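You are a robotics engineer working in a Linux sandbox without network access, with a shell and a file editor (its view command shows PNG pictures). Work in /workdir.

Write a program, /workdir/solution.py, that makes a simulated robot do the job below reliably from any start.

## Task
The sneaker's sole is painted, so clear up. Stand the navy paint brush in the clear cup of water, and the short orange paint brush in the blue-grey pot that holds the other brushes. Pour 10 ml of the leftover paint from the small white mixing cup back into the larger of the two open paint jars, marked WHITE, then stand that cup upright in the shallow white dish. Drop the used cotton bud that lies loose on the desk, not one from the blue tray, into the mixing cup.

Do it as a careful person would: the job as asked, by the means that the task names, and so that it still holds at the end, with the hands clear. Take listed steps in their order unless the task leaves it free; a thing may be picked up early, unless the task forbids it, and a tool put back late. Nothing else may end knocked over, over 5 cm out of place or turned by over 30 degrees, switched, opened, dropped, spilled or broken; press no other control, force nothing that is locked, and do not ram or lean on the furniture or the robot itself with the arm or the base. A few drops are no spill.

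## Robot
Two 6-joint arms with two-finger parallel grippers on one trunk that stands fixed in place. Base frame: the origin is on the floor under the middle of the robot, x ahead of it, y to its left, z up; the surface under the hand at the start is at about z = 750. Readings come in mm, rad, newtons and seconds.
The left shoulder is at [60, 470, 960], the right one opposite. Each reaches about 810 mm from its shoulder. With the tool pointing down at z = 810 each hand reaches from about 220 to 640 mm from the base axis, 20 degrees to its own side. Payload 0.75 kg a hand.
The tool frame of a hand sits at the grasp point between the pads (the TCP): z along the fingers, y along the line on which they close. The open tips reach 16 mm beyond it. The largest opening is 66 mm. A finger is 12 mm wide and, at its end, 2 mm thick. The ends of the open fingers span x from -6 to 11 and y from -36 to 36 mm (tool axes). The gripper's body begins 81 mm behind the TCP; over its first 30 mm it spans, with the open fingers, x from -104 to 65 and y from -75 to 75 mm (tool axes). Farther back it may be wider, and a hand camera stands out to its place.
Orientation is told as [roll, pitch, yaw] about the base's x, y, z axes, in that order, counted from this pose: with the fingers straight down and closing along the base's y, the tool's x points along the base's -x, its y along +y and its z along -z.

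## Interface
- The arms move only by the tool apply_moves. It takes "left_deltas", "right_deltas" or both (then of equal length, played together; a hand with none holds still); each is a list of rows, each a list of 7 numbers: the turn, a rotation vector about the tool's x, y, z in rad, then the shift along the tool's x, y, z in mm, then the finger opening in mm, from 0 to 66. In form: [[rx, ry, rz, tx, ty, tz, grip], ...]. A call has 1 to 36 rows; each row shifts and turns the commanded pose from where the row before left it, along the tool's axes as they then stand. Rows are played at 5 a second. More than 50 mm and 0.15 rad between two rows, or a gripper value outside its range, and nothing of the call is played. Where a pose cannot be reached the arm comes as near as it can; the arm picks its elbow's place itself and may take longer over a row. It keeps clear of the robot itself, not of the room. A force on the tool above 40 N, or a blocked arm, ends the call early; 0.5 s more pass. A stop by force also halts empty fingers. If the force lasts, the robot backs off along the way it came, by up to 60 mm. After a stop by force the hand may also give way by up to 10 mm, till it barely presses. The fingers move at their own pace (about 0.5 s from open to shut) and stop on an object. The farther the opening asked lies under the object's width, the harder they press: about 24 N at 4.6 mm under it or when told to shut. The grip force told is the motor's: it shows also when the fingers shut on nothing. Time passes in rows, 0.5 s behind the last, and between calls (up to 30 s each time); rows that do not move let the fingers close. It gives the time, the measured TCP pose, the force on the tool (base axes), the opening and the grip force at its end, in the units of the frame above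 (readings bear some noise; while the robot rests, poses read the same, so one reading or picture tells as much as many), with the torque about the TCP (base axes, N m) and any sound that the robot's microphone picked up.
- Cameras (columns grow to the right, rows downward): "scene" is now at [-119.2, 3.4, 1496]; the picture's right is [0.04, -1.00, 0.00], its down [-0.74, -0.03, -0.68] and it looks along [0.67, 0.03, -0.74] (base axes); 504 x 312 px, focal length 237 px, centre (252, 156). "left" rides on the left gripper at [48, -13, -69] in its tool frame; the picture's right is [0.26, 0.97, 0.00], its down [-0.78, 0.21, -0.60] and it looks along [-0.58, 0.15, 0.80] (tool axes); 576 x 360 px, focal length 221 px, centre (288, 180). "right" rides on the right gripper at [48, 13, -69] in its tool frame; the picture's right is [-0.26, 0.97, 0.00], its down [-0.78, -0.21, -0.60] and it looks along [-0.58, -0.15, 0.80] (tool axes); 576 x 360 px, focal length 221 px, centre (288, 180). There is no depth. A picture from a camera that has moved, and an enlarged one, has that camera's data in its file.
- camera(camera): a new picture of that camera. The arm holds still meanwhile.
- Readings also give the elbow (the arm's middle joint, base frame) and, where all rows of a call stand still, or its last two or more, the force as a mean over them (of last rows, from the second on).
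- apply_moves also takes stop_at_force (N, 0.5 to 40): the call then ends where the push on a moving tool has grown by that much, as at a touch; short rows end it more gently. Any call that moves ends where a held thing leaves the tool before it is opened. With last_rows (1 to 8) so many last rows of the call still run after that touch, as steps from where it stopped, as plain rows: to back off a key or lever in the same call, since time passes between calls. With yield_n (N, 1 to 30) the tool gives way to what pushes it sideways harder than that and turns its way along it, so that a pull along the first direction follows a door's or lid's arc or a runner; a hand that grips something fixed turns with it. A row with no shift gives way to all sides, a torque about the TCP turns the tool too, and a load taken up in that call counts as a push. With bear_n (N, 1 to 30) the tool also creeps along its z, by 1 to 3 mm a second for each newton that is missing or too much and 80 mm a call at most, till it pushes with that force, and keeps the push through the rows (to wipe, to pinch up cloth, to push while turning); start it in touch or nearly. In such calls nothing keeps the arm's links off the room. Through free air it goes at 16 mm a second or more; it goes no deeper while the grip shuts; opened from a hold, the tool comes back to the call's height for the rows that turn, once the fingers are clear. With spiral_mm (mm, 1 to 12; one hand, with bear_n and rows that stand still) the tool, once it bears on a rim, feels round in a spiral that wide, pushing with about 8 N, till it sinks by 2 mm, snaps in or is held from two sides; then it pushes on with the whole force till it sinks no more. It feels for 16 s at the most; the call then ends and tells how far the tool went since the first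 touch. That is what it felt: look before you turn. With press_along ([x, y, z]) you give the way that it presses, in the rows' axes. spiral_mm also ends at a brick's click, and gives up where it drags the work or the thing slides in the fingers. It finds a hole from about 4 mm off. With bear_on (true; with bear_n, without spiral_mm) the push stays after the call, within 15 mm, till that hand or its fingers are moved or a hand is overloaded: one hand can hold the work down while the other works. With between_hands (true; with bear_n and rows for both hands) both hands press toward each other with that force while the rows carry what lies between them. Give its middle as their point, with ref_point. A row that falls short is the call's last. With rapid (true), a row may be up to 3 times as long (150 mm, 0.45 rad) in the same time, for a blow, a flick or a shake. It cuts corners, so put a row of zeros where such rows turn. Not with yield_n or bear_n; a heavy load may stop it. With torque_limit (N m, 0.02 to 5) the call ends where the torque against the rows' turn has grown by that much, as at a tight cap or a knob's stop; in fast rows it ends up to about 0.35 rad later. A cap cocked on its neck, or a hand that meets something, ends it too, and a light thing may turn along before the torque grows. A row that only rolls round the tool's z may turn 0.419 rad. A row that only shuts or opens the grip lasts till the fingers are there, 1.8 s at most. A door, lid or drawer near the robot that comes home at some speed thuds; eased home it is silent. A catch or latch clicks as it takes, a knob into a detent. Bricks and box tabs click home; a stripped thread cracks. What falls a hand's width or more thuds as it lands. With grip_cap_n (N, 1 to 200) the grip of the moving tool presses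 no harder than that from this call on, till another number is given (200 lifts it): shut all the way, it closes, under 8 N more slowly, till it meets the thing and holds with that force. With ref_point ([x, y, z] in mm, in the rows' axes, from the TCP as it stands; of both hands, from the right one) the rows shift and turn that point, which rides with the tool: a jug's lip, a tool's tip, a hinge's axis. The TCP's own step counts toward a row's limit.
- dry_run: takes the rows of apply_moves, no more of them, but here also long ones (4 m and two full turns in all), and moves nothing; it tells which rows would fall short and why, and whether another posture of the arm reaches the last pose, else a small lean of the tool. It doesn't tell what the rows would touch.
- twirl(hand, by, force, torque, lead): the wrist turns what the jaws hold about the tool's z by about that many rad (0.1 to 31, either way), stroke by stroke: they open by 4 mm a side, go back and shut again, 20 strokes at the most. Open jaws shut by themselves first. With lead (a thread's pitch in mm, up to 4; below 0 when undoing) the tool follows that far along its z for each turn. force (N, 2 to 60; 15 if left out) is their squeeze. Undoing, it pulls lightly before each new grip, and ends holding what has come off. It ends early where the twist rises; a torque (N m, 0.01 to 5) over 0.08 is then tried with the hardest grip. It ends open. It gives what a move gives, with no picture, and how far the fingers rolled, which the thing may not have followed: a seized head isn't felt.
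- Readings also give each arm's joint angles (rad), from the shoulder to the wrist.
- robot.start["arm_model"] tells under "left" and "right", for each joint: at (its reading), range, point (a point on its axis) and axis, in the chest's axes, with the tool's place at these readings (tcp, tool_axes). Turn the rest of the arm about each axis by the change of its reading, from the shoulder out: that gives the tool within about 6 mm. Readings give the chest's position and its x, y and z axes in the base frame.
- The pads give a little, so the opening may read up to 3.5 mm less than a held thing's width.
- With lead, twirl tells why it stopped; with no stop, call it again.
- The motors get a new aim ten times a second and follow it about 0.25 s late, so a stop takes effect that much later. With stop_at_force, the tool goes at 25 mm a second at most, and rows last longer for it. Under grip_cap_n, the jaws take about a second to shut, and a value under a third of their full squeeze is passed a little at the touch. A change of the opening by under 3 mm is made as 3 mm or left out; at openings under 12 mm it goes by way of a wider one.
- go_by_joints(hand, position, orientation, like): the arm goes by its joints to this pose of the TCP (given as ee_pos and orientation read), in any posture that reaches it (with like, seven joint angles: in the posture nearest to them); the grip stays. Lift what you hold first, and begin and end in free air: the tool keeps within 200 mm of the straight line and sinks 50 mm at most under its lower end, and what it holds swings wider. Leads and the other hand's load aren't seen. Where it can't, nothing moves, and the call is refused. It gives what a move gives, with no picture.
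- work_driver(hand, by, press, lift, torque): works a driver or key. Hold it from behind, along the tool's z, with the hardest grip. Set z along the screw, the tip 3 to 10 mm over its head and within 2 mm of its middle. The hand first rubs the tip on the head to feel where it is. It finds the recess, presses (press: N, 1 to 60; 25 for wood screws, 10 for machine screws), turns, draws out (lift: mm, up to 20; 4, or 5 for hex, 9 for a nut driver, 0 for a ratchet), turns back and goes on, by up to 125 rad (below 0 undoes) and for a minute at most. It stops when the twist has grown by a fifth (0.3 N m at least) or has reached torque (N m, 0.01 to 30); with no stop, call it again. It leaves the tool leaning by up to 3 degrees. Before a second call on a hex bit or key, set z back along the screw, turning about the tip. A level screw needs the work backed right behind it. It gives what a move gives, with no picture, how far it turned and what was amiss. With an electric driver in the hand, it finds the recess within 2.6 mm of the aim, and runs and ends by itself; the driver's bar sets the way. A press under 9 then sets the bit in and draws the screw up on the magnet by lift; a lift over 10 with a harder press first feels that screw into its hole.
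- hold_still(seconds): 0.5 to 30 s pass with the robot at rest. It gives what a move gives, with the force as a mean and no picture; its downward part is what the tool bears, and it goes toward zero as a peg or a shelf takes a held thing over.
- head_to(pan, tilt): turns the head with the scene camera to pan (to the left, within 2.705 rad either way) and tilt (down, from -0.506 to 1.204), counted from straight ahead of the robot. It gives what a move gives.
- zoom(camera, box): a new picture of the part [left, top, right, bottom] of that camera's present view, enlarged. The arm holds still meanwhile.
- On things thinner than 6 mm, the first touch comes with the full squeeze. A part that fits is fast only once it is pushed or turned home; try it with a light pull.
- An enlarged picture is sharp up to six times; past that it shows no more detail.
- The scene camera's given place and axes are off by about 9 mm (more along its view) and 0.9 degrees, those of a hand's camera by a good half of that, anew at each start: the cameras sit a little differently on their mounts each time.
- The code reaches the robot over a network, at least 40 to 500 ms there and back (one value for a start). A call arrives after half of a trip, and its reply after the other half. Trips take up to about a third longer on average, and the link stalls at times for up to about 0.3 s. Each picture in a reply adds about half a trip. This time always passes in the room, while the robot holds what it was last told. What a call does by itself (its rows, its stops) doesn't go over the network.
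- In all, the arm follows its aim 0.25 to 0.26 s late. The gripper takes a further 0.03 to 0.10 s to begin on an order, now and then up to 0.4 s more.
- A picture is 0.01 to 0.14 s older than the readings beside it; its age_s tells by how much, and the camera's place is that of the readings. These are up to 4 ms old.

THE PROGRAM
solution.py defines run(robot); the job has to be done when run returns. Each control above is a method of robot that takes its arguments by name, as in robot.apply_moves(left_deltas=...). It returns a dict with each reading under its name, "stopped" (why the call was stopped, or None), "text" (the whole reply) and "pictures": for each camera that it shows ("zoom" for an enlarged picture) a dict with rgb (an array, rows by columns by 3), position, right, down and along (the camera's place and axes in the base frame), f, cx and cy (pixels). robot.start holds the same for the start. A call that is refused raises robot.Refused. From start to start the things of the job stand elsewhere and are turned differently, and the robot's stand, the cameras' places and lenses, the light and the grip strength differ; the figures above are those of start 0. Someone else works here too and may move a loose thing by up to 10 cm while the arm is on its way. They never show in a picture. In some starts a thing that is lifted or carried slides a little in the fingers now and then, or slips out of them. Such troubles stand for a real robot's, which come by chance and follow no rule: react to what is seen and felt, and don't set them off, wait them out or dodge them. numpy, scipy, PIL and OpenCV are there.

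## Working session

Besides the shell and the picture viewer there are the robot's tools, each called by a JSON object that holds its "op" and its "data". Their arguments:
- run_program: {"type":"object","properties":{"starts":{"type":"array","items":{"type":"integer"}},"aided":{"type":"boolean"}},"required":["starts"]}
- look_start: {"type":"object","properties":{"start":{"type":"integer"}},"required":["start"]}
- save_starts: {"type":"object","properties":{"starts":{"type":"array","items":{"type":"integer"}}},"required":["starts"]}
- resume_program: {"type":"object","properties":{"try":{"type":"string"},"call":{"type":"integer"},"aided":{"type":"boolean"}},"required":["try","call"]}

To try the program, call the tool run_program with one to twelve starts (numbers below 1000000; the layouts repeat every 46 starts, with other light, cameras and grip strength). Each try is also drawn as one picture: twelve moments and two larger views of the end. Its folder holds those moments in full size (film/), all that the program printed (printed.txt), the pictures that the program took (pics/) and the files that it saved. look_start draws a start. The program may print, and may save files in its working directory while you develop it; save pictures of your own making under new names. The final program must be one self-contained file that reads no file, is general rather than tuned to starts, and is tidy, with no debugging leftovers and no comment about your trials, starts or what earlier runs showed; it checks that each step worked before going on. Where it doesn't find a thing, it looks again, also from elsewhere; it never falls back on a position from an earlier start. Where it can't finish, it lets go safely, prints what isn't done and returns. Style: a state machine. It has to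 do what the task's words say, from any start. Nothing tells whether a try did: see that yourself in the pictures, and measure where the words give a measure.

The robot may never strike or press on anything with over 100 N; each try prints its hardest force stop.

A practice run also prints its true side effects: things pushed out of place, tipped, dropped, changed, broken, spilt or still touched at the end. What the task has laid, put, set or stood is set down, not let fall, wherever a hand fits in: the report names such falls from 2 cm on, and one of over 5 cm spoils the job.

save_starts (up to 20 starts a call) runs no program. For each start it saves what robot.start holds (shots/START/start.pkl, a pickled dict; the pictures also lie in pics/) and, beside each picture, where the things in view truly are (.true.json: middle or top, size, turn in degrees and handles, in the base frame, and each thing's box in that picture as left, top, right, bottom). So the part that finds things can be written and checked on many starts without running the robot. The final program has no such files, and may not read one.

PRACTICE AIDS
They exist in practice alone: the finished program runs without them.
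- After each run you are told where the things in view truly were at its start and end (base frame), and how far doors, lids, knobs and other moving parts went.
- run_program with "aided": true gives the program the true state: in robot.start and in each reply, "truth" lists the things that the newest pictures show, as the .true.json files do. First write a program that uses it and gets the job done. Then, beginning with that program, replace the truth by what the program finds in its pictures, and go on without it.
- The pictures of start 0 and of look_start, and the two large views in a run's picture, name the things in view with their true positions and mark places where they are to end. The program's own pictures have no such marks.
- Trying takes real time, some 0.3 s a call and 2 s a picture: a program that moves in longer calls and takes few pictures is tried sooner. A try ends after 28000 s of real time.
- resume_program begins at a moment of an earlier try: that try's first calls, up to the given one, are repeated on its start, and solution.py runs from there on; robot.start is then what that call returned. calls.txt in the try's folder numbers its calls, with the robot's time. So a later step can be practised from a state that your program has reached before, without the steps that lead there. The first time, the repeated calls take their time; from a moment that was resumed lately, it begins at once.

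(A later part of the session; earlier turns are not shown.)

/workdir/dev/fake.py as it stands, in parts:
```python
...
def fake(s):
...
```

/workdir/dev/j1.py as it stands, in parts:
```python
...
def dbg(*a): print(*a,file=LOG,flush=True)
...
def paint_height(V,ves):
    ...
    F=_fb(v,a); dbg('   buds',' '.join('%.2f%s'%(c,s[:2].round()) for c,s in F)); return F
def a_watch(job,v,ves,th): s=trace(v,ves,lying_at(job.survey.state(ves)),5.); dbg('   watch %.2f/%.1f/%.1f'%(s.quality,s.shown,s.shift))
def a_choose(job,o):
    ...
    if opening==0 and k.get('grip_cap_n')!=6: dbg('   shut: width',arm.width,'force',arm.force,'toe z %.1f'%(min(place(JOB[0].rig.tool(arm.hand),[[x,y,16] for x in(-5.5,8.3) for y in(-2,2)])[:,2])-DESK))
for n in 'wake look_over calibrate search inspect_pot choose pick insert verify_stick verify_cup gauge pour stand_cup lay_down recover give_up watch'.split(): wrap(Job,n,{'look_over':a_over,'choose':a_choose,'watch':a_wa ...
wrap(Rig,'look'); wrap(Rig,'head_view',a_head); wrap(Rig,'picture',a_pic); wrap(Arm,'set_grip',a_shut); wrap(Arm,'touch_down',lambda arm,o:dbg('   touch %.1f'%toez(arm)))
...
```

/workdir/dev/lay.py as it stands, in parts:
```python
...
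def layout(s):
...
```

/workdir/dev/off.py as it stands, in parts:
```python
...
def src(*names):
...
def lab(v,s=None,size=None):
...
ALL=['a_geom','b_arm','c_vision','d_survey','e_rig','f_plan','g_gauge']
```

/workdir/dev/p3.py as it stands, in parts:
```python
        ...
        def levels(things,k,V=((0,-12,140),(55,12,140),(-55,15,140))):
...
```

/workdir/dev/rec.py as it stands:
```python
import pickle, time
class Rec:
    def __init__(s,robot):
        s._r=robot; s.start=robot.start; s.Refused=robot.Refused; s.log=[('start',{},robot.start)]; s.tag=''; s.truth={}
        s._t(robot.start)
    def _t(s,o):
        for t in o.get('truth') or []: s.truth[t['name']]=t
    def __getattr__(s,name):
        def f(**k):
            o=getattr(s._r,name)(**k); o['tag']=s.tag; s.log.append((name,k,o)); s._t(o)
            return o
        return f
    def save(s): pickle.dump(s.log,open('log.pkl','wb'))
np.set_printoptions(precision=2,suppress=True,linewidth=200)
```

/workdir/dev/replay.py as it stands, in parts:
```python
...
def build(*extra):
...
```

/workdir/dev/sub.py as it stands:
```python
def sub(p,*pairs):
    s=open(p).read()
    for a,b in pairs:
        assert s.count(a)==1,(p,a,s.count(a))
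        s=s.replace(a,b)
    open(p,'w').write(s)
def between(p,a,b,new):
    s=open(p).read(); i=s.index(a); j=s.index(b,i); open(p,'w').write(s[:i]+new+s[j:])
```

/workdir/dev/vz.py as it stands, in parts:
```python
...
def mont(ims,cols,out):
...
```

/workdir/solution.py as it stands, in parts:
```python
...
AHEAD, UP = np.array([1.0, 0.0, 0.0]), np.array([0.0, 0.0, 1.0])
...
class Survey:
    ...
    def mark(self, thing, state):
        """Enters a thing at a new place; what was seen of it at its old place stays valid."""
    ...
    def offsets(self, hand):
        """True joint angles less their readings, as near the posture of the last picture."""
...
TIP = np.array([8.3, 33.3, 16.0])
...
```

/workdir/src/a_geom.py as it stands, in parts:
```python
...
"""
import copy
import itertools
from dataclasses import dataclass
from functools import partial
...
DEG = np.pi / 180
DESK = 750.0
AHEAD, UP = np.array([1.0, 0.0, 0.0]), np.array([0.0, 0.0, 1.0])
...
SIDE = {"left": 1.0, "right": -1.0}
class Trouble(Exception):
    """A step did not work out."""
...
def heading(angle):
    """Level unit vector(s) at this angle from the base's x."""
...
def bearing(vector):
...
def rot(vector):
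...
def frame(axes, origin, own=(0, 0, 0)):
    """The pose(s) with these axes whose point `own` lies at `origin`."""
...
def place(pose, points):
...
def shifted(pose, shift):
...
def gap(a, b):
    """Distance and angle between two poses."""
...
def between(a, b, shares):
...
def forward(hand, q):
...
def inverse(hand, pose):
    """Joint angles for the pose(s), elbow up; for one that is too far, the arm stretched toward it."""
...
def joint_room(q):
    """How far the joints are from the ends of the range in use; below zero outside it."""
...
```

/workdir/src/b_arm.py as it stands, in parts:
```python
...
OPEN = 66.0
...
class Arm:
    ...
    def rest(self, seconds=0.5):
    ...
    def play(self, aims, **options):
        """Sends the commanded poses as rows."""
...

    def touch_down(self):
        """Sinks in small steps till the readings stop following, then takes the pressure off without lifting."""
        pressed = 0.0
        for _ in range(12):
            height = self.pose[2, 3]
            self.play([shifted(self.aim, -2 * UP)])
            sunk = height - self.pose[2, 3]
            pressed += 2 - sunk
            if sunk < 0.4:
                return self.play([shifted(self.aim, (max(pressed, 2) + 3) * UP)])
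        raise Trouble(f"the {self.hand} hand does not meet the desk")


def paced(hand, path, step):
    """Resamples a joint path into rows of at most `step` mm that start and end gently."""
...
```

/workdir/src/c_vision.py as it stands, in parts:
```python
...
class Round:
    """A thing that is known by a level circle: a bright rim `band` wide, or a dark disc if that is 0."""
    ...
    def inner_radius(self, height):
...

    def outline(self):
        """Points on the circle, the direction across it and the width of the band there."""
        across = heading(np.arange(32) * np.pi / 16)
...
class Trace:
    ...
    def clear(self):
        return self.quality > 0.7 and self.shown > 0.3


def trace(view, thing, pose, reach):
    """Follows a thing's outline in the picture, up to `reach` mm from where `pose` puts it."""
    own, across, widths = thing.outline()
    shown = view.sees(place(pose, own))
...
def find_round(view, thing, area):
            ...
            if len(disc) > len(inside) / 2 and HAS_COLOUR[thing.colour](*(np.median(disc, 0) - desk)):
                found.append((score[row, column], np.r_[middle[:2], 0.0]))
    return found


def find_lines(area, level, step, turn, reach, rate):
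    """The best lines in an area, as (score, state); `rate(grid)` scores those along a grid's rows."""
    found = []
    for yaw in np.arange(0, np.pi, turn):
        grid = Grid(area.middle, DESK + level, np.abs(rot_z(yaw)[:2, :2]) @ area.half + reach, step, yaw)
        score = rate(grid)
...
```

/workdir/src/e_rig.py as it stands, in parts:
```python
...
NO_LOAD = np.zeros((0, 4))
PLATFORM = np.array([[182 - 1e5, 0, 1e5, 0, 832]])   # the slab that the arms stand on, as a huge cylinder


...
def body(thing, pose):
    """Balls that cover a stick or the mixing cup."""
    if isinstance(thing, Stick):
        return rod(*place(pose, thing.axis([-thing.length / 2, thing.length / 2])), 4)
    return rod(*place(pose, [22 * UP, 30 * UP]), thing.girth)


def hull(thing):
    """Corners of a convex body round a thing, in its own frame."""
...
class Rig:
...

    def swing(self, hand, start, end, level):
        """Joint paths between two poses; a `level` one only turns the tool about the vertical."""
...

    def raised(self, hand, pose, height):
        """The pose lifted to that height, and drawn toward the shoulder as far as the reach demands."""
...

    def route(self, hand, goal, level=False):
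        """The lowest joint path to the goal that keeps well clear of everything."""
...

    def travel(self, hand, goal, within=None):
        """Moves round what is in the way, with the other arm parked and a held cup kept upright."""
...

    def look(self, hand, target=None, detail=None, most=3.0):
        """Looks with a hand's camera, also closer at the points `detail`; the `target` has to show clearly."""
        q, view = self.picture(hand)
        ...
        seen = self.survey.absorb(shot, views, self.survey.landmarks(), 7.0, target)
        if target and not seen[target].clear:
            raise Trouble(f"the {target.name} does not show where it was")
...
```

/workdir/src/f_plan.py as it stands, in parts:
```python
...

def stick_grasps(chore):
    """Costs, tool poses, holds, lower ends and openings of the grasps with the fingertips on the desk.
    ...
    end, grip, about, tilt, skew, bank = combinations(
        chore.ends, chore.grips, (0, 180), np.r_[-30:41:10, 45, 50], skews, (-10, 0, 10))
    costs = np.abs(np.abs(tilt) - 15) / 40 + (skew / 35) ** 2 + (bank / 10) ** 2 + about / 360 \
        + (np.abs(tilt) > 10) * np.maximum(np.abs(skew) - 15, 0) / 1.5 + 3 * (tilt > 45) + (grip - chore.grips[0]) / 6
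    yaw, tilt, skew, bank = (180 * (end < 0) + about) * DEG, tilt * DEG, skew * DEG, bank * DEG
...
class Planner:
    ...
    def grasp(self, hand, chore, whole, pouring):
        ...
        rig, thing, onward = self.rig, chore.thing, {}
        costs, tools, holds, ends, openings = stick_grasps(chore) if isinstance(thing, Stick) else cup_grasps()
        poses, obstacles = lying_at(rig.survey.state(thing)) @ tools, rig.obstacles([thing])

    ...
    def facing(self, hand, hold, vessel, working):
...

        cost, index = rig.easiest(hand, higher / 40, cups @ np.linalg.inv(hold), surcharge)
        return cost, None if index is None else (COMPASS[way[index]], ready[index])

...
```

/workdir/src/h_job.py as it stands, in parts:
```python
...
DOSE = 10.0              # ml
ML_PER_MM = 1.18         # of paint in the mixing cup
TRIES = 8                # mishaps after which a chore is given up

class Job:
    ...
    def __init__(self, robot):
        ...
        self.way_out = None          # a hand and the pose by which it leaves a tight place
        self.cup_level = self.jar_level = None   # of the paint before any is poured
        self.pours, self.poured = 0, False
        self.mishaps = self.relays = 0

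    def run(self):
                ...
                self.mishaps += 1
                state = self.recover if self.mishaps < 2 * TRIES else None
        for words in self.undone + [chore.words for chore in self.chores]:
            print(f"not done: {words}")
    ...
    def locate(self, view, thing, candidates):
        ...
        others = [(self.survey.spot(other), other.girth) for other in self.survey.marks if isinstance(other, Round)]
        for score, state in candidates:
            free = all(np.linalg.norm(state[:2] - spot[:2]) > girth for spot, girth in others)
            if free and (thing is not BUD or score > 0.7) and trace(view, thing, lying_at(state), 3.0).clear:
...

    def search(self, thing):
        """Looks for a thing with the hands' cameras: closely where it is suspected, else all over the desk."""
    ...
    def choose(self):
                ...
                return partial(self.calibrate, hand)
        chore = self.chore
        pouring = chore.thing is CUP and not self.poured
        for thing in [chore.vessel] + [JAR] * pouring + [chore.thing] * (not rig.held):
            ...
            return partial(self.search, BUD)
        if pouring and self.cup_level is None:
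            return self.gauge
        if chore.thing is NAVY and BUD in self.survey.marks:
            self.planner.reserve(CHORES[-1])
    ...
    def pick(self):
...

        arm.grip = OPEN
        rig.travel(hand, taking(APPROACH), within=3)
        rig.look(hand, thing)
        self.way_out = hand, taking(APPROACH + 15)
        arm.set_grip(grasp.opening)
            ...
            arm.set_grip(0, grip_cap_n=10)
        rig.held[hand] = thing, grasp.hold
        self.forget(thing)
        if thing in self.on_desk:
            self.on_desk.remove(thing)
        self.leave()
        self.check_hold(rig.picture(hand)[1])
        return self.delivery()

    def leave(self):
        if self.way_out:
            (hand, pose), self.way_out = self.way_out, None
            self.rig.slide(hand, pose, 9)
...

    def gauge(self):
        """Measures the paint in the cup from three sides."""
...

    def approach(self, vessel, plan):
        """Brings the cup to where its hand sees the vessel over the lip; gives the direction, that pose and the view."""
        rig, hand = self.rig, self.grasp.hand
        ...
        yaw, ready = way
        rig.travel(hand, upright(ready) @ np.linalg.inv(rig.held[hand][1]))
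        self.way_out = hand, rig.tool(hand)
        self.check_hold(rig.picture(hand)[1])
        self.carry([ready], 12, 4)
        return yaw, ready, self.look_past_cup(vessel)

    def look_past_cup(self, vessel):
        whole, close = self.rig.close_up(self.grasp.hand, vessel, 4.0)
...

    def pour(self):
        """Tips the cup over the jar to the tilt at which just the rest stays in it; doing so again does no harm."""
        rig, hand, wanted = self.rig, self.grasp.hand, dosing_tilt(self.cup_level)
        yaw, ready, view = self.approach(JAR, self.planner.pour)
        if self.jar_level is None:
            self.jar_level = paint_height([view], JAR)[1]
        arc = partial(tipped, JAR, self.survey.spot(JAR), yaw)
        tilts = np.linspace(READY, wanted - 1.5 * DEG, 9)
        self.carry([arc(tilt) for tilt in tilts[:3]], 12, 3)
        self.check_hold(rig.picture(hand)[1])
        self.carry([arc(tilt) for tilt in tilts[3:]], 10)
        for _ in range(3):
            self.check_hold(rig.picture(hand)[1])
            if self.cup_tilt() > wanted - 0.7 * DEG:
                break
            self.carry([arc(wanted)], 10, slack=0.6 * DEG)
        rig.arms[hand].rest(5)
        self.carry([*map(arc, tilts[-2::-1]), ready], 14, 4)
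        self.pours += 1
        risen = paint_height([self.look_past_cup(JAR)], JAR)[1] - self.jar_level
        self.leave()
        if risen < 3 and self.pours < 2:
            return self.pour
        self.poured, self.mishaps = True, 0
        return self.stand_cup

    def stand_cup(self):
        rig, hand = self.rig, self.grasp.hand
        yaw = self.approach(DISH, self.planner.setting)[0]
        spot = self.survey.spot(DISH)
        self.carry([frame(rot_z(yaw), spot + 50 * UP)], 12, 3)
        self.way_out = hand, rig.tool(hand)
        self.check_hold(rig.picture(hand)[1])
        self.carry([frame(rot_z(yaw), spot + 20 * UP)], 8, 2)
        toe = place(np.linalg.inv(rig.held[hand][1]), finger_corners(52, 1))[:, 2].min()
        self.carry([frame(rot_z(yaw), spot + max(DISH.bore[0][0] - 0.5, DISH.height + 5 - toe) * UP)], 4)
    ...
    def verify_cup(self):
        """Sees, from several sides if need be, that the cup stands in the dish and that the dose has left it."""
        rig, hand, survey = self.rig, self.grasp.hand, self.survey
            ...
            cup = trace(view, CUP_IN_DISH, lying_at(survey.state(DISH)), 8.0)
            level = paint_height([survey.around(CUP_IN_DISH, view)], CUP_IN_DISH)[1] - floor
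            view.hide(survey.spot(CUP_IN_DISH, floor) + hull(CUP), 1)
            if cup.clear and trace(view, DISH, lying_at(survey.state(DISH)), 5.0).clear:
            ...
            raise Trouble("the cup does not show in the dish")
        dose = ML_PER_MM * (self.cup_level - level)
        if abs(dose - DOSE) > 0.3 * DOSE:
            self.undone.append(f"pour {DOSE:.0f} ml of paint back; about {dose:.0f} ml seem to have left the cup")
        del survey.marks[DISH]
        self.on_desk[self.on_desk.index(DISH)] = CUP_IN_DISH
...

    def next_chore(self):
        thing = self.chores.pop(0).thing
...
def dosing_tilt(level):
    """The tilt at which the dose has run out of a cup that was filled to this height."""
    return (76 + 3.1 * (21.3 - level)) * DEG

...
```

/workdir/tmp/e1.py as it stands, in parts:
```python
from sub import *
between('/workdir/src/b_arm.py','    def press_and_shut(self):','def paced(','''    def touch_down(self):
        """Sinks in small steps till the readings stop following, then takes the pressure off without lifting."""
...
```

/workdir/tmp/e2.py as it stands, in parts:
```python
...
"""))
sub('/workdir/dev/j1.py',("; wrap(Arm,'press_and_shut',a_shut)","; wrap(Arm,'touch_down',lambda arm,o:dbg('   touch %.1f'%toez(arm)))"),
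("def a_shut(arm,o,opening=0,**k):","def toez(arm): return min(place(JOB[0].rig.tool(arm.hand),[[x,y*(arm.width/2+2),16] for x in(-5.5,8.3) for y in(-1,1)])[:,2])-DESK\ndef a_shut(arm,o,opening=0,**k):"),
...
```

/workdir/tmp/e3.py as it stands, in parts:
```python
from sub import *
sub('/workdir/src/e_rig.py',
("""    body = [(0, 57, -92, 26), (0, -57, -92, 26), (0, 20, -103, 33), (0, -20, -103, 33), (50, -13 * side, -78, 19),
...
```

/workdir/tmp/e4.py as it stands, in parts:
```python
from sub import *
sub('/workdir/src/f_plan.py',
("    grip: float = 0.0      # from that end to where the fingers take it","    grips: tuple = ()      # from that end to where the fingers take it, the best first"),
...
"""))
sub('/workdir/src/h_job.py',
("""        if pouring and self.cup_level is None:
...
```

```bash
cd /workdir && cat > tmp/e.py <<'E'
from sub import *
between('src/b_arm.py','    def touch_down(self):','def paced','''    def touch_down(self):
        """Sinks in small steps till the desk holds the hand up, then takes the pressure off without lifting."""
        friction, pressed = max(self.force[2], 4), 0.0
        for _ in range(14):
            height = self.pose[2, 3]
            self.play([shifted(self.aim, -2 * UP)])
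            sunk = height - self.pose[2, 3]
            pressed = max(pressed + 2 - sunk, 0)
            if sunk < 0.5 and (self.force[2] > friction + 4.5 or pressed > 6.5):
                return self.play([shifted(self.aim, pressed * UP)])
        raise Trouble(f"the {self.hand} hand does not meet the desk")


''')
sub('src/a_geom.py',('import copy\n','import copy\nimport heapq\n'))
sub('src/c_vision.py',
('''                found.append((score[row, column], np.r_[middle[:2], 0.0]))
    return found
''','''                found.append((score[row, column], np.r_[middle[:2], 0.0]))
    if thing is JAR:   # its lid shows the same ring, but no wall under it
        edges = blurred(edge_field(view.log, 0.06), 1)
        for index, (score, state) in enumerate(found):
            around = heading(bearing(view.pose[:2, 3] - state[:2]) + np.linspace(-1.3, 1.3, 16))
            foot = place(lying_at(state), 20.5 * np.stack([around, around + 0.01 * np.cross(UP, around)]))
            found[index] = (score + edge_votes(edges, *view.project(foot)[0]).mean(), state)
    return sorted(found, key=lambda candidate: -candidate[0])
'''),
('''    def outline(self):
        """Points on the circle,''','''    def volume(self, low, high):
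        """The ml that fit in between two heights."""
        return np.pi * (self.inner_radius(np.linspace(low, high, 20)) ** 2).mean() * (high - low) / 1000

    def outline(self):
        """Points on the circle,'''),
('''        return self.quality > 0.7 and self.shown > 0.3
''','''        return self.quality > 0.7 and self.shown > 0.3

    @property
    def missing(self):
        return self.quality < 0.7 and self.shown > 0.3
'''))
between('src/e_rig.py','    def swing(self','    def raised','''    def leg(self, hand, start, end, level):
        """The joint path between two poses: straight for the tool if that is kept `level` or does not turn."""
        if level or gap(start, end)[1] < 0.01:
            return np.array(self.straight(hand, start, end))
        first, last = self.joints(hand, start), self.joints(hand, end)
        return np.linspace(first, last, int(np.abs(last - first).max() / 0.07) + 2)

''')
between('src/e_rig.py','    def route(self','    def travel','''    def detours(self, start, goal, level):
        """A spread of poses round the way from start to goal; `level` ones are only turned about the vertical."""
        chance = np.random.default_rng(len(self.shunned))
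        for pose in between(start, goal, chance.random(150)):
            turn = chance.normal(size=3) * (1.5 * UP if level else 0.5)
            yield frame(rot(turn) @ pose[:3, :3], pose[:3, 3] + 70 * (chance.normal(size=3) + UP))

    def route(self, hand, goal, level=False):
        """A short joint path to the goal that keeps well clear of everything, by A* over a few stops."""
        start, obstacles, load = self.tool(hand), self.obstacles(), self.load(hand)

        def room(q):
            tool = forward(hand, q + self.survey.offsets(hand))
            lowest = min([place(tool, TIP * [0, 0, 1])[2], *(place(tool, load[:, :3])[:, 2] - load[:, 3])])
            return min(self.clearance(hand, q, obstacles, load=load), lowest - DESK), tool[:3, 3]

        ends = [room(self.joints(hand, pose)) for pose in (start, goal)]
        least = min(0.0, *(joint_room(self.joints(hand, pose)) for pose in (start, goal))) - 0.05

        def toll(path):
            """What a path costs for being tight; near a tight end it may be as tight as that end."""
            if joint_room(path).min() < least or np.abs(np.diff(path, axis=0)).max() > 0.45:
                return np.inf
            worst = 0.0
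            for free, spot in map(room, path):
                wanted = min(30, *(there - 3 + 0.15 * np.linalg.norm(spot - end) for there, end in ends))
                worst = max(worst, (wanted - free) / max(wanted, 12))
                if worst > 0.7:
                    return np.inf
            return 8 * worst

        stops = [start, goal] + [self.raised(hand, pose, height) for pose in (start, goal)
                                 for height in (850, 900, 960, 1030, 1120) if height > pose[2, 3] + 15]
        stops += itertools.islice((pose for pose in self.detours(start, goal, level) if joint_room(
            self.joints(hand, pose)) > 0.05 and room(self.joints(hand, pose))[0] > 30), 40)
        joints = self.joints(hand, np.array(stops))
        apart = np.linalg.norm(joints[:, None] - joints, axis=2) + 0.15
        queue, ways = [(0.0, 0.0, 0, 0, True)], {}
        while queue and 1 not in ways:
            estimate, cost, stop, before, checked = heapq.heappop(queue)
            if stop in ways or cost == np.inf:
                continue
            path = self.leg(hand, stops[before], stops[stop], level)
            if checked:
                ways[stop] = [*ways.get(before, []), *path]
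                for other in range(len(stops)):
                    further = cost + apart[stop, other]
                    heapq.heappush(queue, (further + apart[other, 1], further, other, stop, False))
            else:
                extra = toll(path)
                heapq.heappush(queue, (estimate + extra, cost + extra, stop, before, True))
        if 1 not in ways:
            self.shunned.append(goal)
            raise Trouble(f"no clear way for the {hand} arm")
        return ways[1]

''')
sub('src/e_rig.py',
('''    def look(self, hand, target=None, detail=None, most=3.0):
        """Looks with a hand's camera, also closer at the points `detail`; the `target` has to show clearly."""''',
'''    def look(self, hand, target=None, detail=None, most=3.0):
        """Looks with a hand's camera, also closer at the points `detail`; a `target` in view has to show clearly."""'''),
('if target and not seen[target].clear:','if target and seen[target].missing:'))
sub('src/f_plan.py',
('def stick_grasps(chore):','def stick_grasps(chore, grips):'),
('chore.ends, chore.grips, (0, 180)','chore.ends, grips, (0, 180)'),
('(bank / 10) ** 2 + about / 360','(bank / 5) ** 2 + about / 360'),
('+ (grip - chore.grips[0]) / 6','+ (np.abs(grip - grips[0]) / 6).clip(0, 2)'),
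('''        costs, tools, holds, ends, openings = stick_grasps(chore) if isinstance(thing, Stick) else cup_grasps()
''','''        if isinstance(thing, Stick):
            grips = chore.grips if whole or thing is BUD else thing.length * np.array([0.5, 0.3, 0.7])
            costs, tools, holds, ends, openings = stick_grasps(chore, grips)
        else:
            costs, tools, holds, ends, openings = cup_grasps()
'''))
p='src/h_job.py'
sub(p,('''ML_PER_MM = 1.18         # of paint in the mixing cup
''','''TILT_PER_ML = 2.6 * DEG  # by which the cup is tipped further for more paint
'''),
('''        self.cup_level = self.jar_level = None   # of the paint before any is poured
        self.pours, self.poured = 0, False
''','''        self.doubtful = [JAR, CUP, GLASS]   # what gets a close look before the work begins
        self.refuted = []            # things and places where a close look did not show them
        self.levels = {}             # vessel: the height of its paint before any is poured
        self.tilts, self.poured = [], False
'''),
('''                state = self.recover if self.mishaps < 2 * TRIES else None
''','''                state = self.recover if self.mishaps < 2 * TRIES else self.stop if self.rig.held else None
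'''),
('''        for score, state in candidates:
            free''','''
        def refuted(candidate):
            return any(other is thing and np.linalg.norm(candidate[1] - state) < 25 for other, state in self.refuted)

        for score, state in sorted(candidates, key=refuted):
            free'''),
('''    def search(self, thing):''','''    def examine(self, vessel):
        """Looks into a vessel from three sides, with the arm that will work there, and measures its paint."""
        rig, views = self.rig, []
        hand = nearer_hand(self.survey.spot(POT if vessel is GLASS else JAR) if {POT, JAR} <= set(self.survey.marks)
                           else self.survey.spot(vessel))
        rig.arms[hand].grip = OPEN
        for turn, distance in ((0, 190), (-55, 140), (55, 140)):
            spot = self.survey.spot(vessel, vessel.height - 10)
            rig.travel(hand, rig.viewpoint(hand, spot, turn * DEG, 15 * DEG, distance + 0.5 * (vessel.height - 45)))
            try:
                views.append(self.survey.around(vessel, rig.close_up(hand, vessel)[1]))
            except Trouble:
                continue
        if not views:
            self.refuted.append((vessel, self.survey.state(vessel)))
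            self.forget(vessel)
            raise Trouble(f"what the head took for the {vessel.name} is something else, or gone")
        if vessel is not GLASS:
            clarity, level = paint_height(views, vessel)
            if clarity < 0.1:
                raise Trouble(f"the paint's edge in the {vessel.name} does not show")
            self.levels[vessel] = level
        return self.choose

    def search(self, thing):'''),
('''        chore = self.chore
        pouring =''','''        while self.doubtful:
            vessel = self.doubtful.pop(0)
            if vessel in self.survey.marks:
                return partial(self.examine, vessel)
        chore = self.chore
        pouring ='''),
('''        if pouring and self.cup_level is None:
            return self.gauge
''','''        for vessel in (JAR, CUP):
            if pouring and vessel not in self.levels:
                return partial(self.examine, vessel)
'''),
('''        arm.grip = OPEN
        rig.travel(hand, taking(APPROACH), within=3)
        rig.look(hand, thing)
''','''        arm.grip, planned = OPEN, taking(APPROACH)
        rig.travel(hand, planned, within=3)
        rig.look(hand, thing)
        if gap(planned, taking(APPROACH))[0] > 10:
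            self.mishaps += 1
            return self.choose
'''),
('''    def next_chore(self):''','''    def stop(self):
        """Lowers what is still in the hand as far as there is room, lets go of it and draws back."""
        rig, hand = self.rig, self.grasp.hand
        start, obstacles, load = rig.tool(hand), rig.obstacles(), rig.load(hand)
        low = start
        while rig.clearance(hand, rig.joints(hand, low), obstacles, load=load) > 5 \\
                and (place(low, load[:, :3])[:, 2] - load[:, 3]).min() > DESK + 3:
            low = shifted(low, -4 * UP)
        try:
            rig.slide(hand, low, 8)
        finally:
            self.let_go(self.grasp.opening)
        rig.slide(hand, start)

    def next_chore(self):'''))
between(p,'    def gauge(self):','    def approach(','')
between(p,'    def pour(self):','    def stand_cup','''    def pour(self):
        """Tips the cup over the jar to a tilt at which just the rest should stay in it, and measures the dose."""
        rig, hand = self.rig, self.grasp.hand
        if not self.tilts:
            self.tilts.append(dosing_tilt(self.levels[CUP]))
        wanted = self.tilts[-1]
        yaw, ready = self.approach(JAR, self.planner.pour)

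        def arc(tilt, back=0.0):
            return tipped(JAR, self.survey.spot(JAR), yaw, tilt, back)

        tilts = np.linspace(READY, wanted - 1.5 * DEG, 9)
        self.carry([arc(tilts[0], 30), arc(tilts[2], 20)], 12, 3)
        self.look_past_cup(JAR)
        self.carry([arc(tilts[2])], 8, 3)
        self.carry([arc(tilt) for tilt in tilts[3:]], 10)
        for _ in range(3):
            self.check_hold(rig.picture(hand)[1])
            if self.cup_tilt() > wanted - 0.7 * DEG:
                break
            self.carry([arc(wanted)], 10, slack=0.6 * DEG)
        rig.arms[hand].rest(5)
        self.carry([*map(arc, tilts[-2::-1]), ready], 14, 4)
        level = paint_height([self.look_past_cup(JAR)], JAR)[1]
        dose = JAR.volume(self.levels[JAR], level)
        if dose < 0.93 * DOSE and level < JAR.height - 4 and len(self.tilts) < 4:
            self.tilts.append(wanted + TILT_PER_ML * min(DOSE - dose, 2.5))
            return self.pour
        if abs(dose - DOSE) > 0.2 * DOSE:
            self.undone.append(f"pour {DOSE:.0f} ml of paint back; the jar seems to have got {dose:.0f} ml")
        self.poured, self.mishaps = True, 0
        self.leave()
        return self.stand_cup

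''')
sub(p,('''gives the direction, that pose and the view."""''','''gives the direction and that pose."""'''),
('''        rig.travel(hand, upright(ready) @ np.linalg.inv(rig.held[hand][1]))
''','''        self.leave()
        rig.travel(hand, upright(ready) @ np.linalg.inv(rig.held[hand][1]))
'''),
('''        return yaw, ready, self.look_past_cup(vessel)
''','''        self.look_past_cup(vessel)
        return yaw, ready
'''),
('''that the cup stands in the dish and that the dose has left it."""''','''that the cup stands in the dish."""'''),
('''            level = paint_height([survey.around(CUP_IN_DISH, view)], CUP_IN_DISH)[1] - floor
''',''),
('''        dose = ML_PER_MM * (self.cup_level - level)
        if abs(dose - DOSE) > 0.3 * DOSE:
            self.undone.append(f"pour {DOSE:.0f} ml of paint back; about {dose:.0f} ml seem to have left the cup")
''',''),
('''    """The tilt at which the dose has run out of a cup that was filled to this height."""
    return (76 + 3.1''','''    """The tilt at which nearly the dose has run out of a cup that was filled to this height."""
    return (75 + 3.1'''))
sub('dev/j1.py',('verify_cup gauge pour','verify_cup examine stop pour'),(",'gauge':lambda j,o:dbg('   tilt %.1f'%(dosing_tilt(j.cup_level)/DEG))",",'pour':lambda j,o:dbg('   tilts',np.array(j.tilts)/DEG)"),
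("def a_watch","_vol=Round.volume\ndef vol(s,a,b): o=_vol(s,a,b); dbg('   DOSE %.1f'%o); return o\nRound.volume=vol\n_rt=Rig.route\ndef route(s,*a):\n    t=time.process_time(); o=_rt(s,*a); t=time.process_time()-t\n    if t>2: dbg('   route %.1fs'%t,len(o))\n    return o\nRig.route=route\ndef a_watch"))
E
./py tmp/e.py && ./mk dev/rec.py dev/j1.py && python -m pyflakes solution.py 2>/dev/null | head; cat > tmp/rt2.py <<'E'
# route benchmark on the states of a logged run
from replay import *
import time
G=build('rec.py','j1.py'); 
globals().update({k:v for k,v in G.items() if k not in('run','note')})
from fake import fake
import fake as F
rng=np.random.default_rng(0)
for s in eval(sys.argv[1]):
    rig=fake(s); P=F.Planner(rig); S=rig.survey; o=f'{s:2d}'
    for ch in F.CHORES:
        if ch.thing not in S.marks: continue
        c,g=min((P.grasp(h,ch,True,True) for h in SIDE),key=lambda p:p[0])
        if g is None: del S.marks[ch.thing]; continue
        h=g.hand; arm=rig.arms[h]
        def go(goal,level=False):
            global o
            t=time.time()
            try:
                p=np.array(rig.route(h,goal,level)); ob=rig.obstacles(); L=np.linalg.norm(np.diff(p,axis=0),axis=1).sum()
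                o+=' %.1f/%.1f r%.0f %.1fs'%(L,np.linalg.norm(p[0]-p[-1]),min(rig.clearance(h,q,ob,load=rig.load(h)) for q in p),time.time()-t)
            except F.Trouble: o+=' FAIL %.1fs'%(time.time()-t)
            arm.q=rig.joints(h,goal)
        o+=' |'; arm.q=inverse(h,PARKED[h]); arm.grip=66.; pose=lying_at(S.state(ch.thing))@g.tool
        go(shifted(pose,45*UP)); arm.q=rig.joints(h,shifted(pose,60*UP)); del S.marks[ch.thing]; rig.held[h]=ch.thing,g.hold
        if ch.thing is F.CUP:
            arm.grip=52.
            for plan in (P.pour,P.setting): go(F.upright(plan(h,g.hold)[1][1])@np.linalg.inv(g.hold),True)
            S.mark(F.CUP_IN_DISH,S.state(F.DISH))
        else:
            arm.grip=5.; over,low=P.insertion(h,ch,g.hold,g.end)[1]; go(over)
            if ch.thing is F.NAVY: up=-(low@g.hold)[:3,0]; az=bearing(up); rig.standing[F.GLASS]=rod(-25*heading(az)+5*UP,87*heading(az)+171*UP,5)
        rig.held.clear()
    print(o,flush=True)
E
(./py tmp/rt2.py "range(0,12,2)" > /tmp/o1.txt 2>&1 & ./py tmp/rt2.py "range(1,12,2)" > /tmp/o2.txt 2>&1; wait; cat /tmp/o1.txt /tmp/o2.txt | cut -c1-230)
```

```text
 0 | 2.9/2.9 r48 0.1s 4.1/3.6 r21 0.7s | 2.9/2.7 r37 0.3s 2.8/2.2 r21 1.0s | 2.4/2.4 r29 0.1s 4.6/4.3 r32 0.5s 5.8/4.9 r32 0.3s | 2.7/2.7 r23 0.1s 2.6/2.3 r21 0.3s
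 2 | 2.5/2.5 r33 0.1s 3.1/2.9 r21 0.4s | 2.7/2.4 r21 0.4s 3.9/3.6 r20 0.2s | 3.0/3.0 r29 0.1s 0.4/0.4 r36 0.1s 1.0/0.8 r35 0.2s | 2.3/2.3 r41 0.1s 2.3/2.1 r21 0.2s
 4 | 1.5/1.5 r35 0.1s 2.6/2.5 r21 0.2s | 3.0/3.0 r21 0.1s 4.7/4.5 r21 0.3s | 2.2/2.2 r29 0.1s 3.6/3.3 r21 0.3s 5.4/4.5 r20 0.5s | 2.4/2.4 r25 0.1s 1.9/1.6 r21 0.2s
 6 | 2.9/2.6 r33 0.3s 2.5/1.8 r21 0.4s | 2.8/2.8 r32 0.1s 2.1/2.0 r21 0.1s | 2.2/2.2 r29 0.1s 1.0/0.9 r44 0.1s 5.5/4.9 r36 0.3s
 8 | 1.1/1.0 r38 0.1s 2.8/2.6 r16 0.5s | 2.5/2.5 r27 0.1s 1.4/1.2 r27 0.2s 1.1/0.9 r27 0.1s | 2.5/2.5 r41 0.1s 2.3/2.0 r21 0.2s
10 | 1.4/1.4 r49 0.1s 3.1/2.4 r21 0.7s | 2.8/2.6 r22 0.3s 4.1/3.7 r21 0.3s | 2.0/2.0 r29 0.1s 2.5/2.3 r44 0.1s 5.3/4.7 r29 0.4s | 2.1/2.0 r40 0.2s 2.7/2.6 r21 0.2s
 1 | 2.7/2.7 r26 0.1s 3.8/3.6 r21 0.4s | 3.3/2.9 r28 0.4s 3.1/2.4 r20 0.3s | 2.2/2.2 r29 0.1s 1.2/0.9 r35 0.1s 5.1/4.7 r35 0.4s | 2.2/2.2 r11 0.1s 2.7/2.4 r20 0.1s
 3 | 1.9/1.9 r28 0.1s 2.3/2.2 r21 0.2s | 2.1/2.0 r35 0.2s 2.9/2.5 r21 0.5s | 3.0/3.0 r30 0.1s 6.6/4.9 r27 0.4s 0.6/0.5 r27 0.1s | 2.3/2.3 r36 0.1s 1.9/1.8 r21 0.2s
 5 | 2.7/2.7 r47 0.1s 4.9/4.6 r21 0.4s | 3.4/3.3 r21 0.8s 2.6/2.3 r21 0.6s | 2.8/2.8 r30 0.1s 7.6/5.2 r43 0.5s 8.6/5.5 r35 0.3s | 2.6/2.6 r47 0.1s 2.2/2.0 r21 0.2s
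 7 | 2.6/2.6 r30 0.1s 3.0/2.5 r-3 0.5s | 1.8/1.7 r4 0.1s 2.2/2.2 r21 0.1s | 2.7/2.7 r30 0.1s 4.8/4.5 r31 0.2s 6.3/5.2 r44 0.3s | 1.7/1.7 r49 0.1s 2.1/1.9 r21 0.2s
 9 | 1.3/1.2 r24 0.1s 2.7/2.3 r21 0.3s | 2.9/2.9 r38 0.1s 1.9/1.7 r-15 0.2s | 2.6/2.6 r29 0.1s 4.8/4.4 r38 0.3s 6.1/5.1 r24 0.2s | 2.8/2.7 r26 0.7s 1.6/1.4 r21 0.2s
11 | 2.7/2.7 r45 0.1s 2.4/1.7 r21 0.6s | 3.1/3.1 r35 0.1s 2.2/2.1 r21 0.1s | 2.7/2.7 r30 0.1s 5.1/4.7 r34 0.2s 6.1/5.2 r34 0.3s | 2.6/2.6 r6 0.1s 3.0/2.9 r21 0.3s
```

```bash
cd /workdir && cat > tmp/e.py <<'E'
from sub import *
sub('src/f_plan.py',('''        cost, index = rig.easiest(hand, higher / 40, cups @ np.linalg.inv(hold), surcharge)
''','''        tools = cups @ np.linalg.inv(hold)
        far = np.linalg.norm(rig.joints(hand, tools[:, 0]) - rig.arms[hand].q, axis=1) * (hand in rig.held)
        cost, index = rig.easiest(hand, higher / 40 + far / 4, tools, surcharge)
'''))
sub('tmp/rt2.py',("            except F.Trouble: o+","                if min(rig.clearance(h,q,ob,load=rig.load(h)) for q in p)<12: o+=str([int(rig.clearance(h,q,ob,load=rig.load(h))) for q in p])+str([int(rig.clearance(h,q,ob)) for q in p[[0,-1]]])+str(rig.tool(h)[:3,3])\n            except F.Trouble: o+"))
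E
./py tmp/e.py; (./py tmp/rt2.py "[7,5]" > /tmp/o1.txt 2>&1 & ./py tmp/rt2.py "[9,11]" > /tmp/o2.txt 2>&1; wait; cat /tmp/o1.txt /tmp/o2.txt | cut -c1-830)
```

```text
 7 | 2.6/2.6 r30 0.1s 3.0/2.5 r-3 0.7s[-3, -3, -3, 4, 13, 23, 35, 31, 26, 25, 26, 28, 32, 37, 42, 45, 50, 50, 50, 50, 50, 50, 50, 50, 43, 44, 49, 32, 25, 23, 21, 21][44, 50][ 236.87 -293.78  827.2 ] | 1.8/1.7 r4 0.1s[50, 50, 50, 50, 50, 50, 50, 50, 50, 50, 50, 50, 47, 50, 50, 50, 50, 50, 50, 50, 44, 25, 3][50, 3][ 300. -470. 1050.] 2.2/2.2 r21 0.2s | 2.7/2.7 r30 0.1s 4.8/4.5 r31 0.4s 1.5/0.9 r35 0.2s | 1.7/1.7 r49 0.1s 2.1/1.9 r21 0.2s
 5 | 2.7/2.7 r47 0.1s 4.9/4.6 r21 0.3s | 3.4/3.3 r21 0.3s 2.6/2.3 r21 0.4s | 2.8/2.8 r30 0.1s 1.0/1.0 r17 0.1s 1.5/1.1 r17 0.1s | 2.6/2.6 r47 0.1s 2.2/2.0 r21 0.3s
 9 | 1.3/1.2 r24 0.1s 2.7/2.3 r21 0.4s | 2.9/2.9 r38 0.1s 1.9/1.7 r-15 0.2s[-15, -15, -15, 0, 17, 34, 50, 50, 50, 50, 50, 50, 50, 50, 50, 50, 50, 50, 50, 45, 45, 37, 27, 23, 21][50, 50][283.79  -6.02 827.59] | 2.6/2.6 r29 0.1s 4.8/4.4 r38 0.2s 6.1/5.1 r24 0.3s | 2.8/2.7 r26 0.7s 1.6/1.4 r21 0.2s
11 | 2.7/2.7 r45 0.1s 2.4/1.7 r21 0.7s | 3.1/3.1 r35 0.1s 2.2/2.1 r21 0.2s | 2.7/2.7 r30 0.1s 0.8/0.8 r16 0.1s 0.6/0.4 r16 0.1s | 2.6/2.6 r6 0.1s[50, 50, 50, 50, 50, 50, 50, 50, 50, 50, 50, 50, 50, 50, 50, 50, 50, 50, 50, 50, 50, 50, 50, 50, 44, 22, 6][50, 6][ 300.  470. 1050.] 3.0/2.9 r21 0.4s
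```

```bash
cd /workdir && cat > tmp/q.py <<'E'
from off import *
import lay
for s in range(30):
    T=lay.layout(s); o=''
    for n,l in (('navy paint brush',100),('short orange paint brush',75)):
        t=T[n]; c=np.array(t['centre'][:2]); d=l*np.array([np.cos(np.radians(t['yaw'])),np.sin(np.radians(t['yaw']))]); x=min((c+d)[0],(c-d)[0])
        if x<215: o+=' %s x%.0f c%s yaw%.0f'%(n[:5],x,c,t['yaw'])
    if o: print(s,o,'desk dx',T['brush pot']['centre'][0]-505)
G=src(*ALL); L=load('019_start9')
V=views(G,L,lambda t,n,k:n=='camera' and t.startswith('pick:ora'))[:2]; H=views(G,L,lambda t,n,k:t.startswith('look_over'))[0]
mont([lab(v) for v in V]+[H.rgb[260:620,500:1076]],3,'tmp/a.png')
E
./py tmp/q.py
```

```text
2  navy  x206 c[ 303. -379.] yaw-15 desk dx 0.0
7  navy  x191 c[ 269. -318.] yaw-39 desk dx -50.0
8  navy  x201 c[ 278. -353.] yaw-140 short x207 c[ 231. -196.] yaw109 desk dx 0.0
9  navy  x205 c[ 282. -379.] yaw40 short x167 c[242.  -5.] yaw0 desk dx -50.0
14  navy  x196 c[ 248. -185.] yaw-59 desk dx 0.0
16  navy  x187 c[ 268. -363.] yaw-36 desk dx 0.0
19  navy  x201 c[ 301. -312.] yaw-180 desk dx 0.0
22  navy  x207 c[ 301. -348.] yaw-20 desk dx 0.0
23  navy  x202 c[ 246. -268.] yaw-64 short x194 c[ 265. -115.] yaw-18 desk dx -50.0
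26  short x191 c[255. -77.] yaw-149 desk dx 0.0
29  navy  x185 c[ 272. -350.] yaw151 desk dx 0.0
```

View /workdir/tmp/a.png

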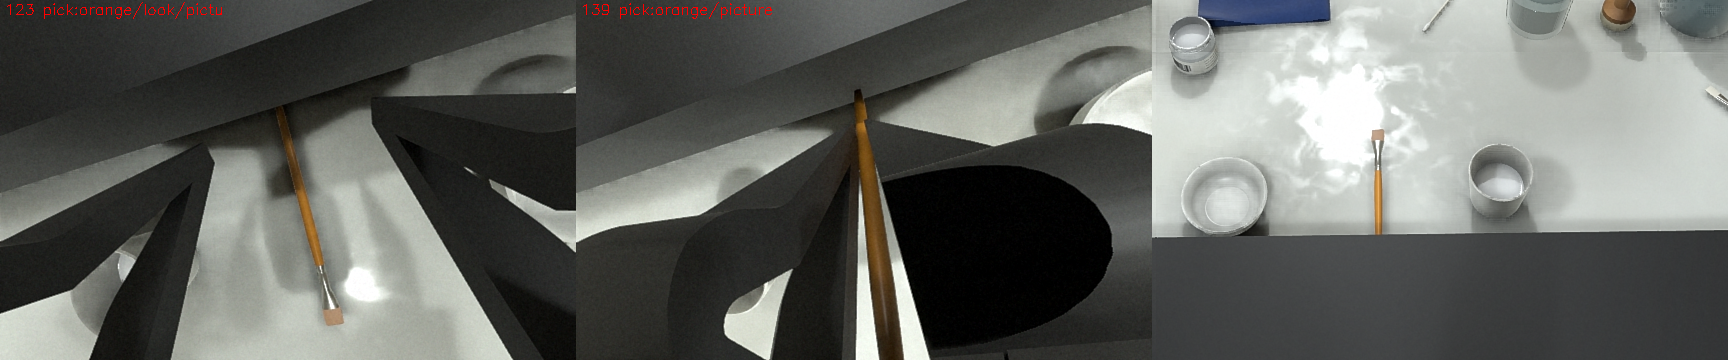

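```bash
cd /workdir && cat > tmp/e.py <<'E'
from sub import *
sub('src/e_rig.py',('''PLATFORM = np.array([[182 - 1e5, 0, 1e5, 0, 832]])   # the slab that the arms stand on, as a huge cylinder
''','''PLATFORM_EDGE = 182.0   # of the slab that the arms stand on; it overhangs the desk
PLATFORM = np.array([[PLATFORM_EDGE - 1e5, 0, 1e5, 0, 832]])   # as a huge cylinder
'''))
sub('src/h_job.py',('''        rig.held[hand] = thing, grasp.hold
        self.forget(thing)
        if thing in self.on_desk:
            self.on_desk.remove(thing)
        self.leave()
''','''        rig.held[hand] = thing, grasp.hold
        tucked = PLATFORM_EDGE + 18 - place(lying_at(self.survey.state(thing)), hull(thing))[:, 0].min()
        self.forget(thing)
        if thing in self.on_desk:
            self.on_desk.remove(thing)
        if tucked > 0:
            self.way_out = hand, shifted(self.way_out[1], tucked * AHEAD)
            rig.slide(hand, shifted(rig.tool(hand), 14 * UP), 6)
            rig.slide(hand, shifted(rig.tool(hand), tucked * AHEAD), 6)
        self.leave()
'''))
E
./py tmp/e.py && ./mk dev/rec.py dev/j1.py && python -c "
import ast,sys; ast.parse(open('solution.py').read())" && cat > tmp/sm.sh <<'E'
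#!/bin/bash
# short summary of runs
for r in "$@"; do d=runs/$r; echo "## $r $(grep -E '^==' $d/dbg.txt | tail -1 | awk '{print $3}') $(grep -E 'level|DOSE' $d/dbg.txt | sed -E 's/ +level (cup|jar) \[ *([0-9.]+) +([0-9.-]+) *\].*/\1:\3(\2)/; s/ +DOSE /D/' | tr '\n' ' ') $(grep tilts $d/dbg.txt | tail -1)"; awk '/^==/{s=$2" "$3" call "$5} /!!/{print "  " s substr($0,1,150)} /relay|route/{print "  " $0}' $d/dbg.txt | head -${N:-8}; grep "not done" $d/printed.txt; done
E
chmod +x tmp/sm.sh
```

```text
(no output)
```

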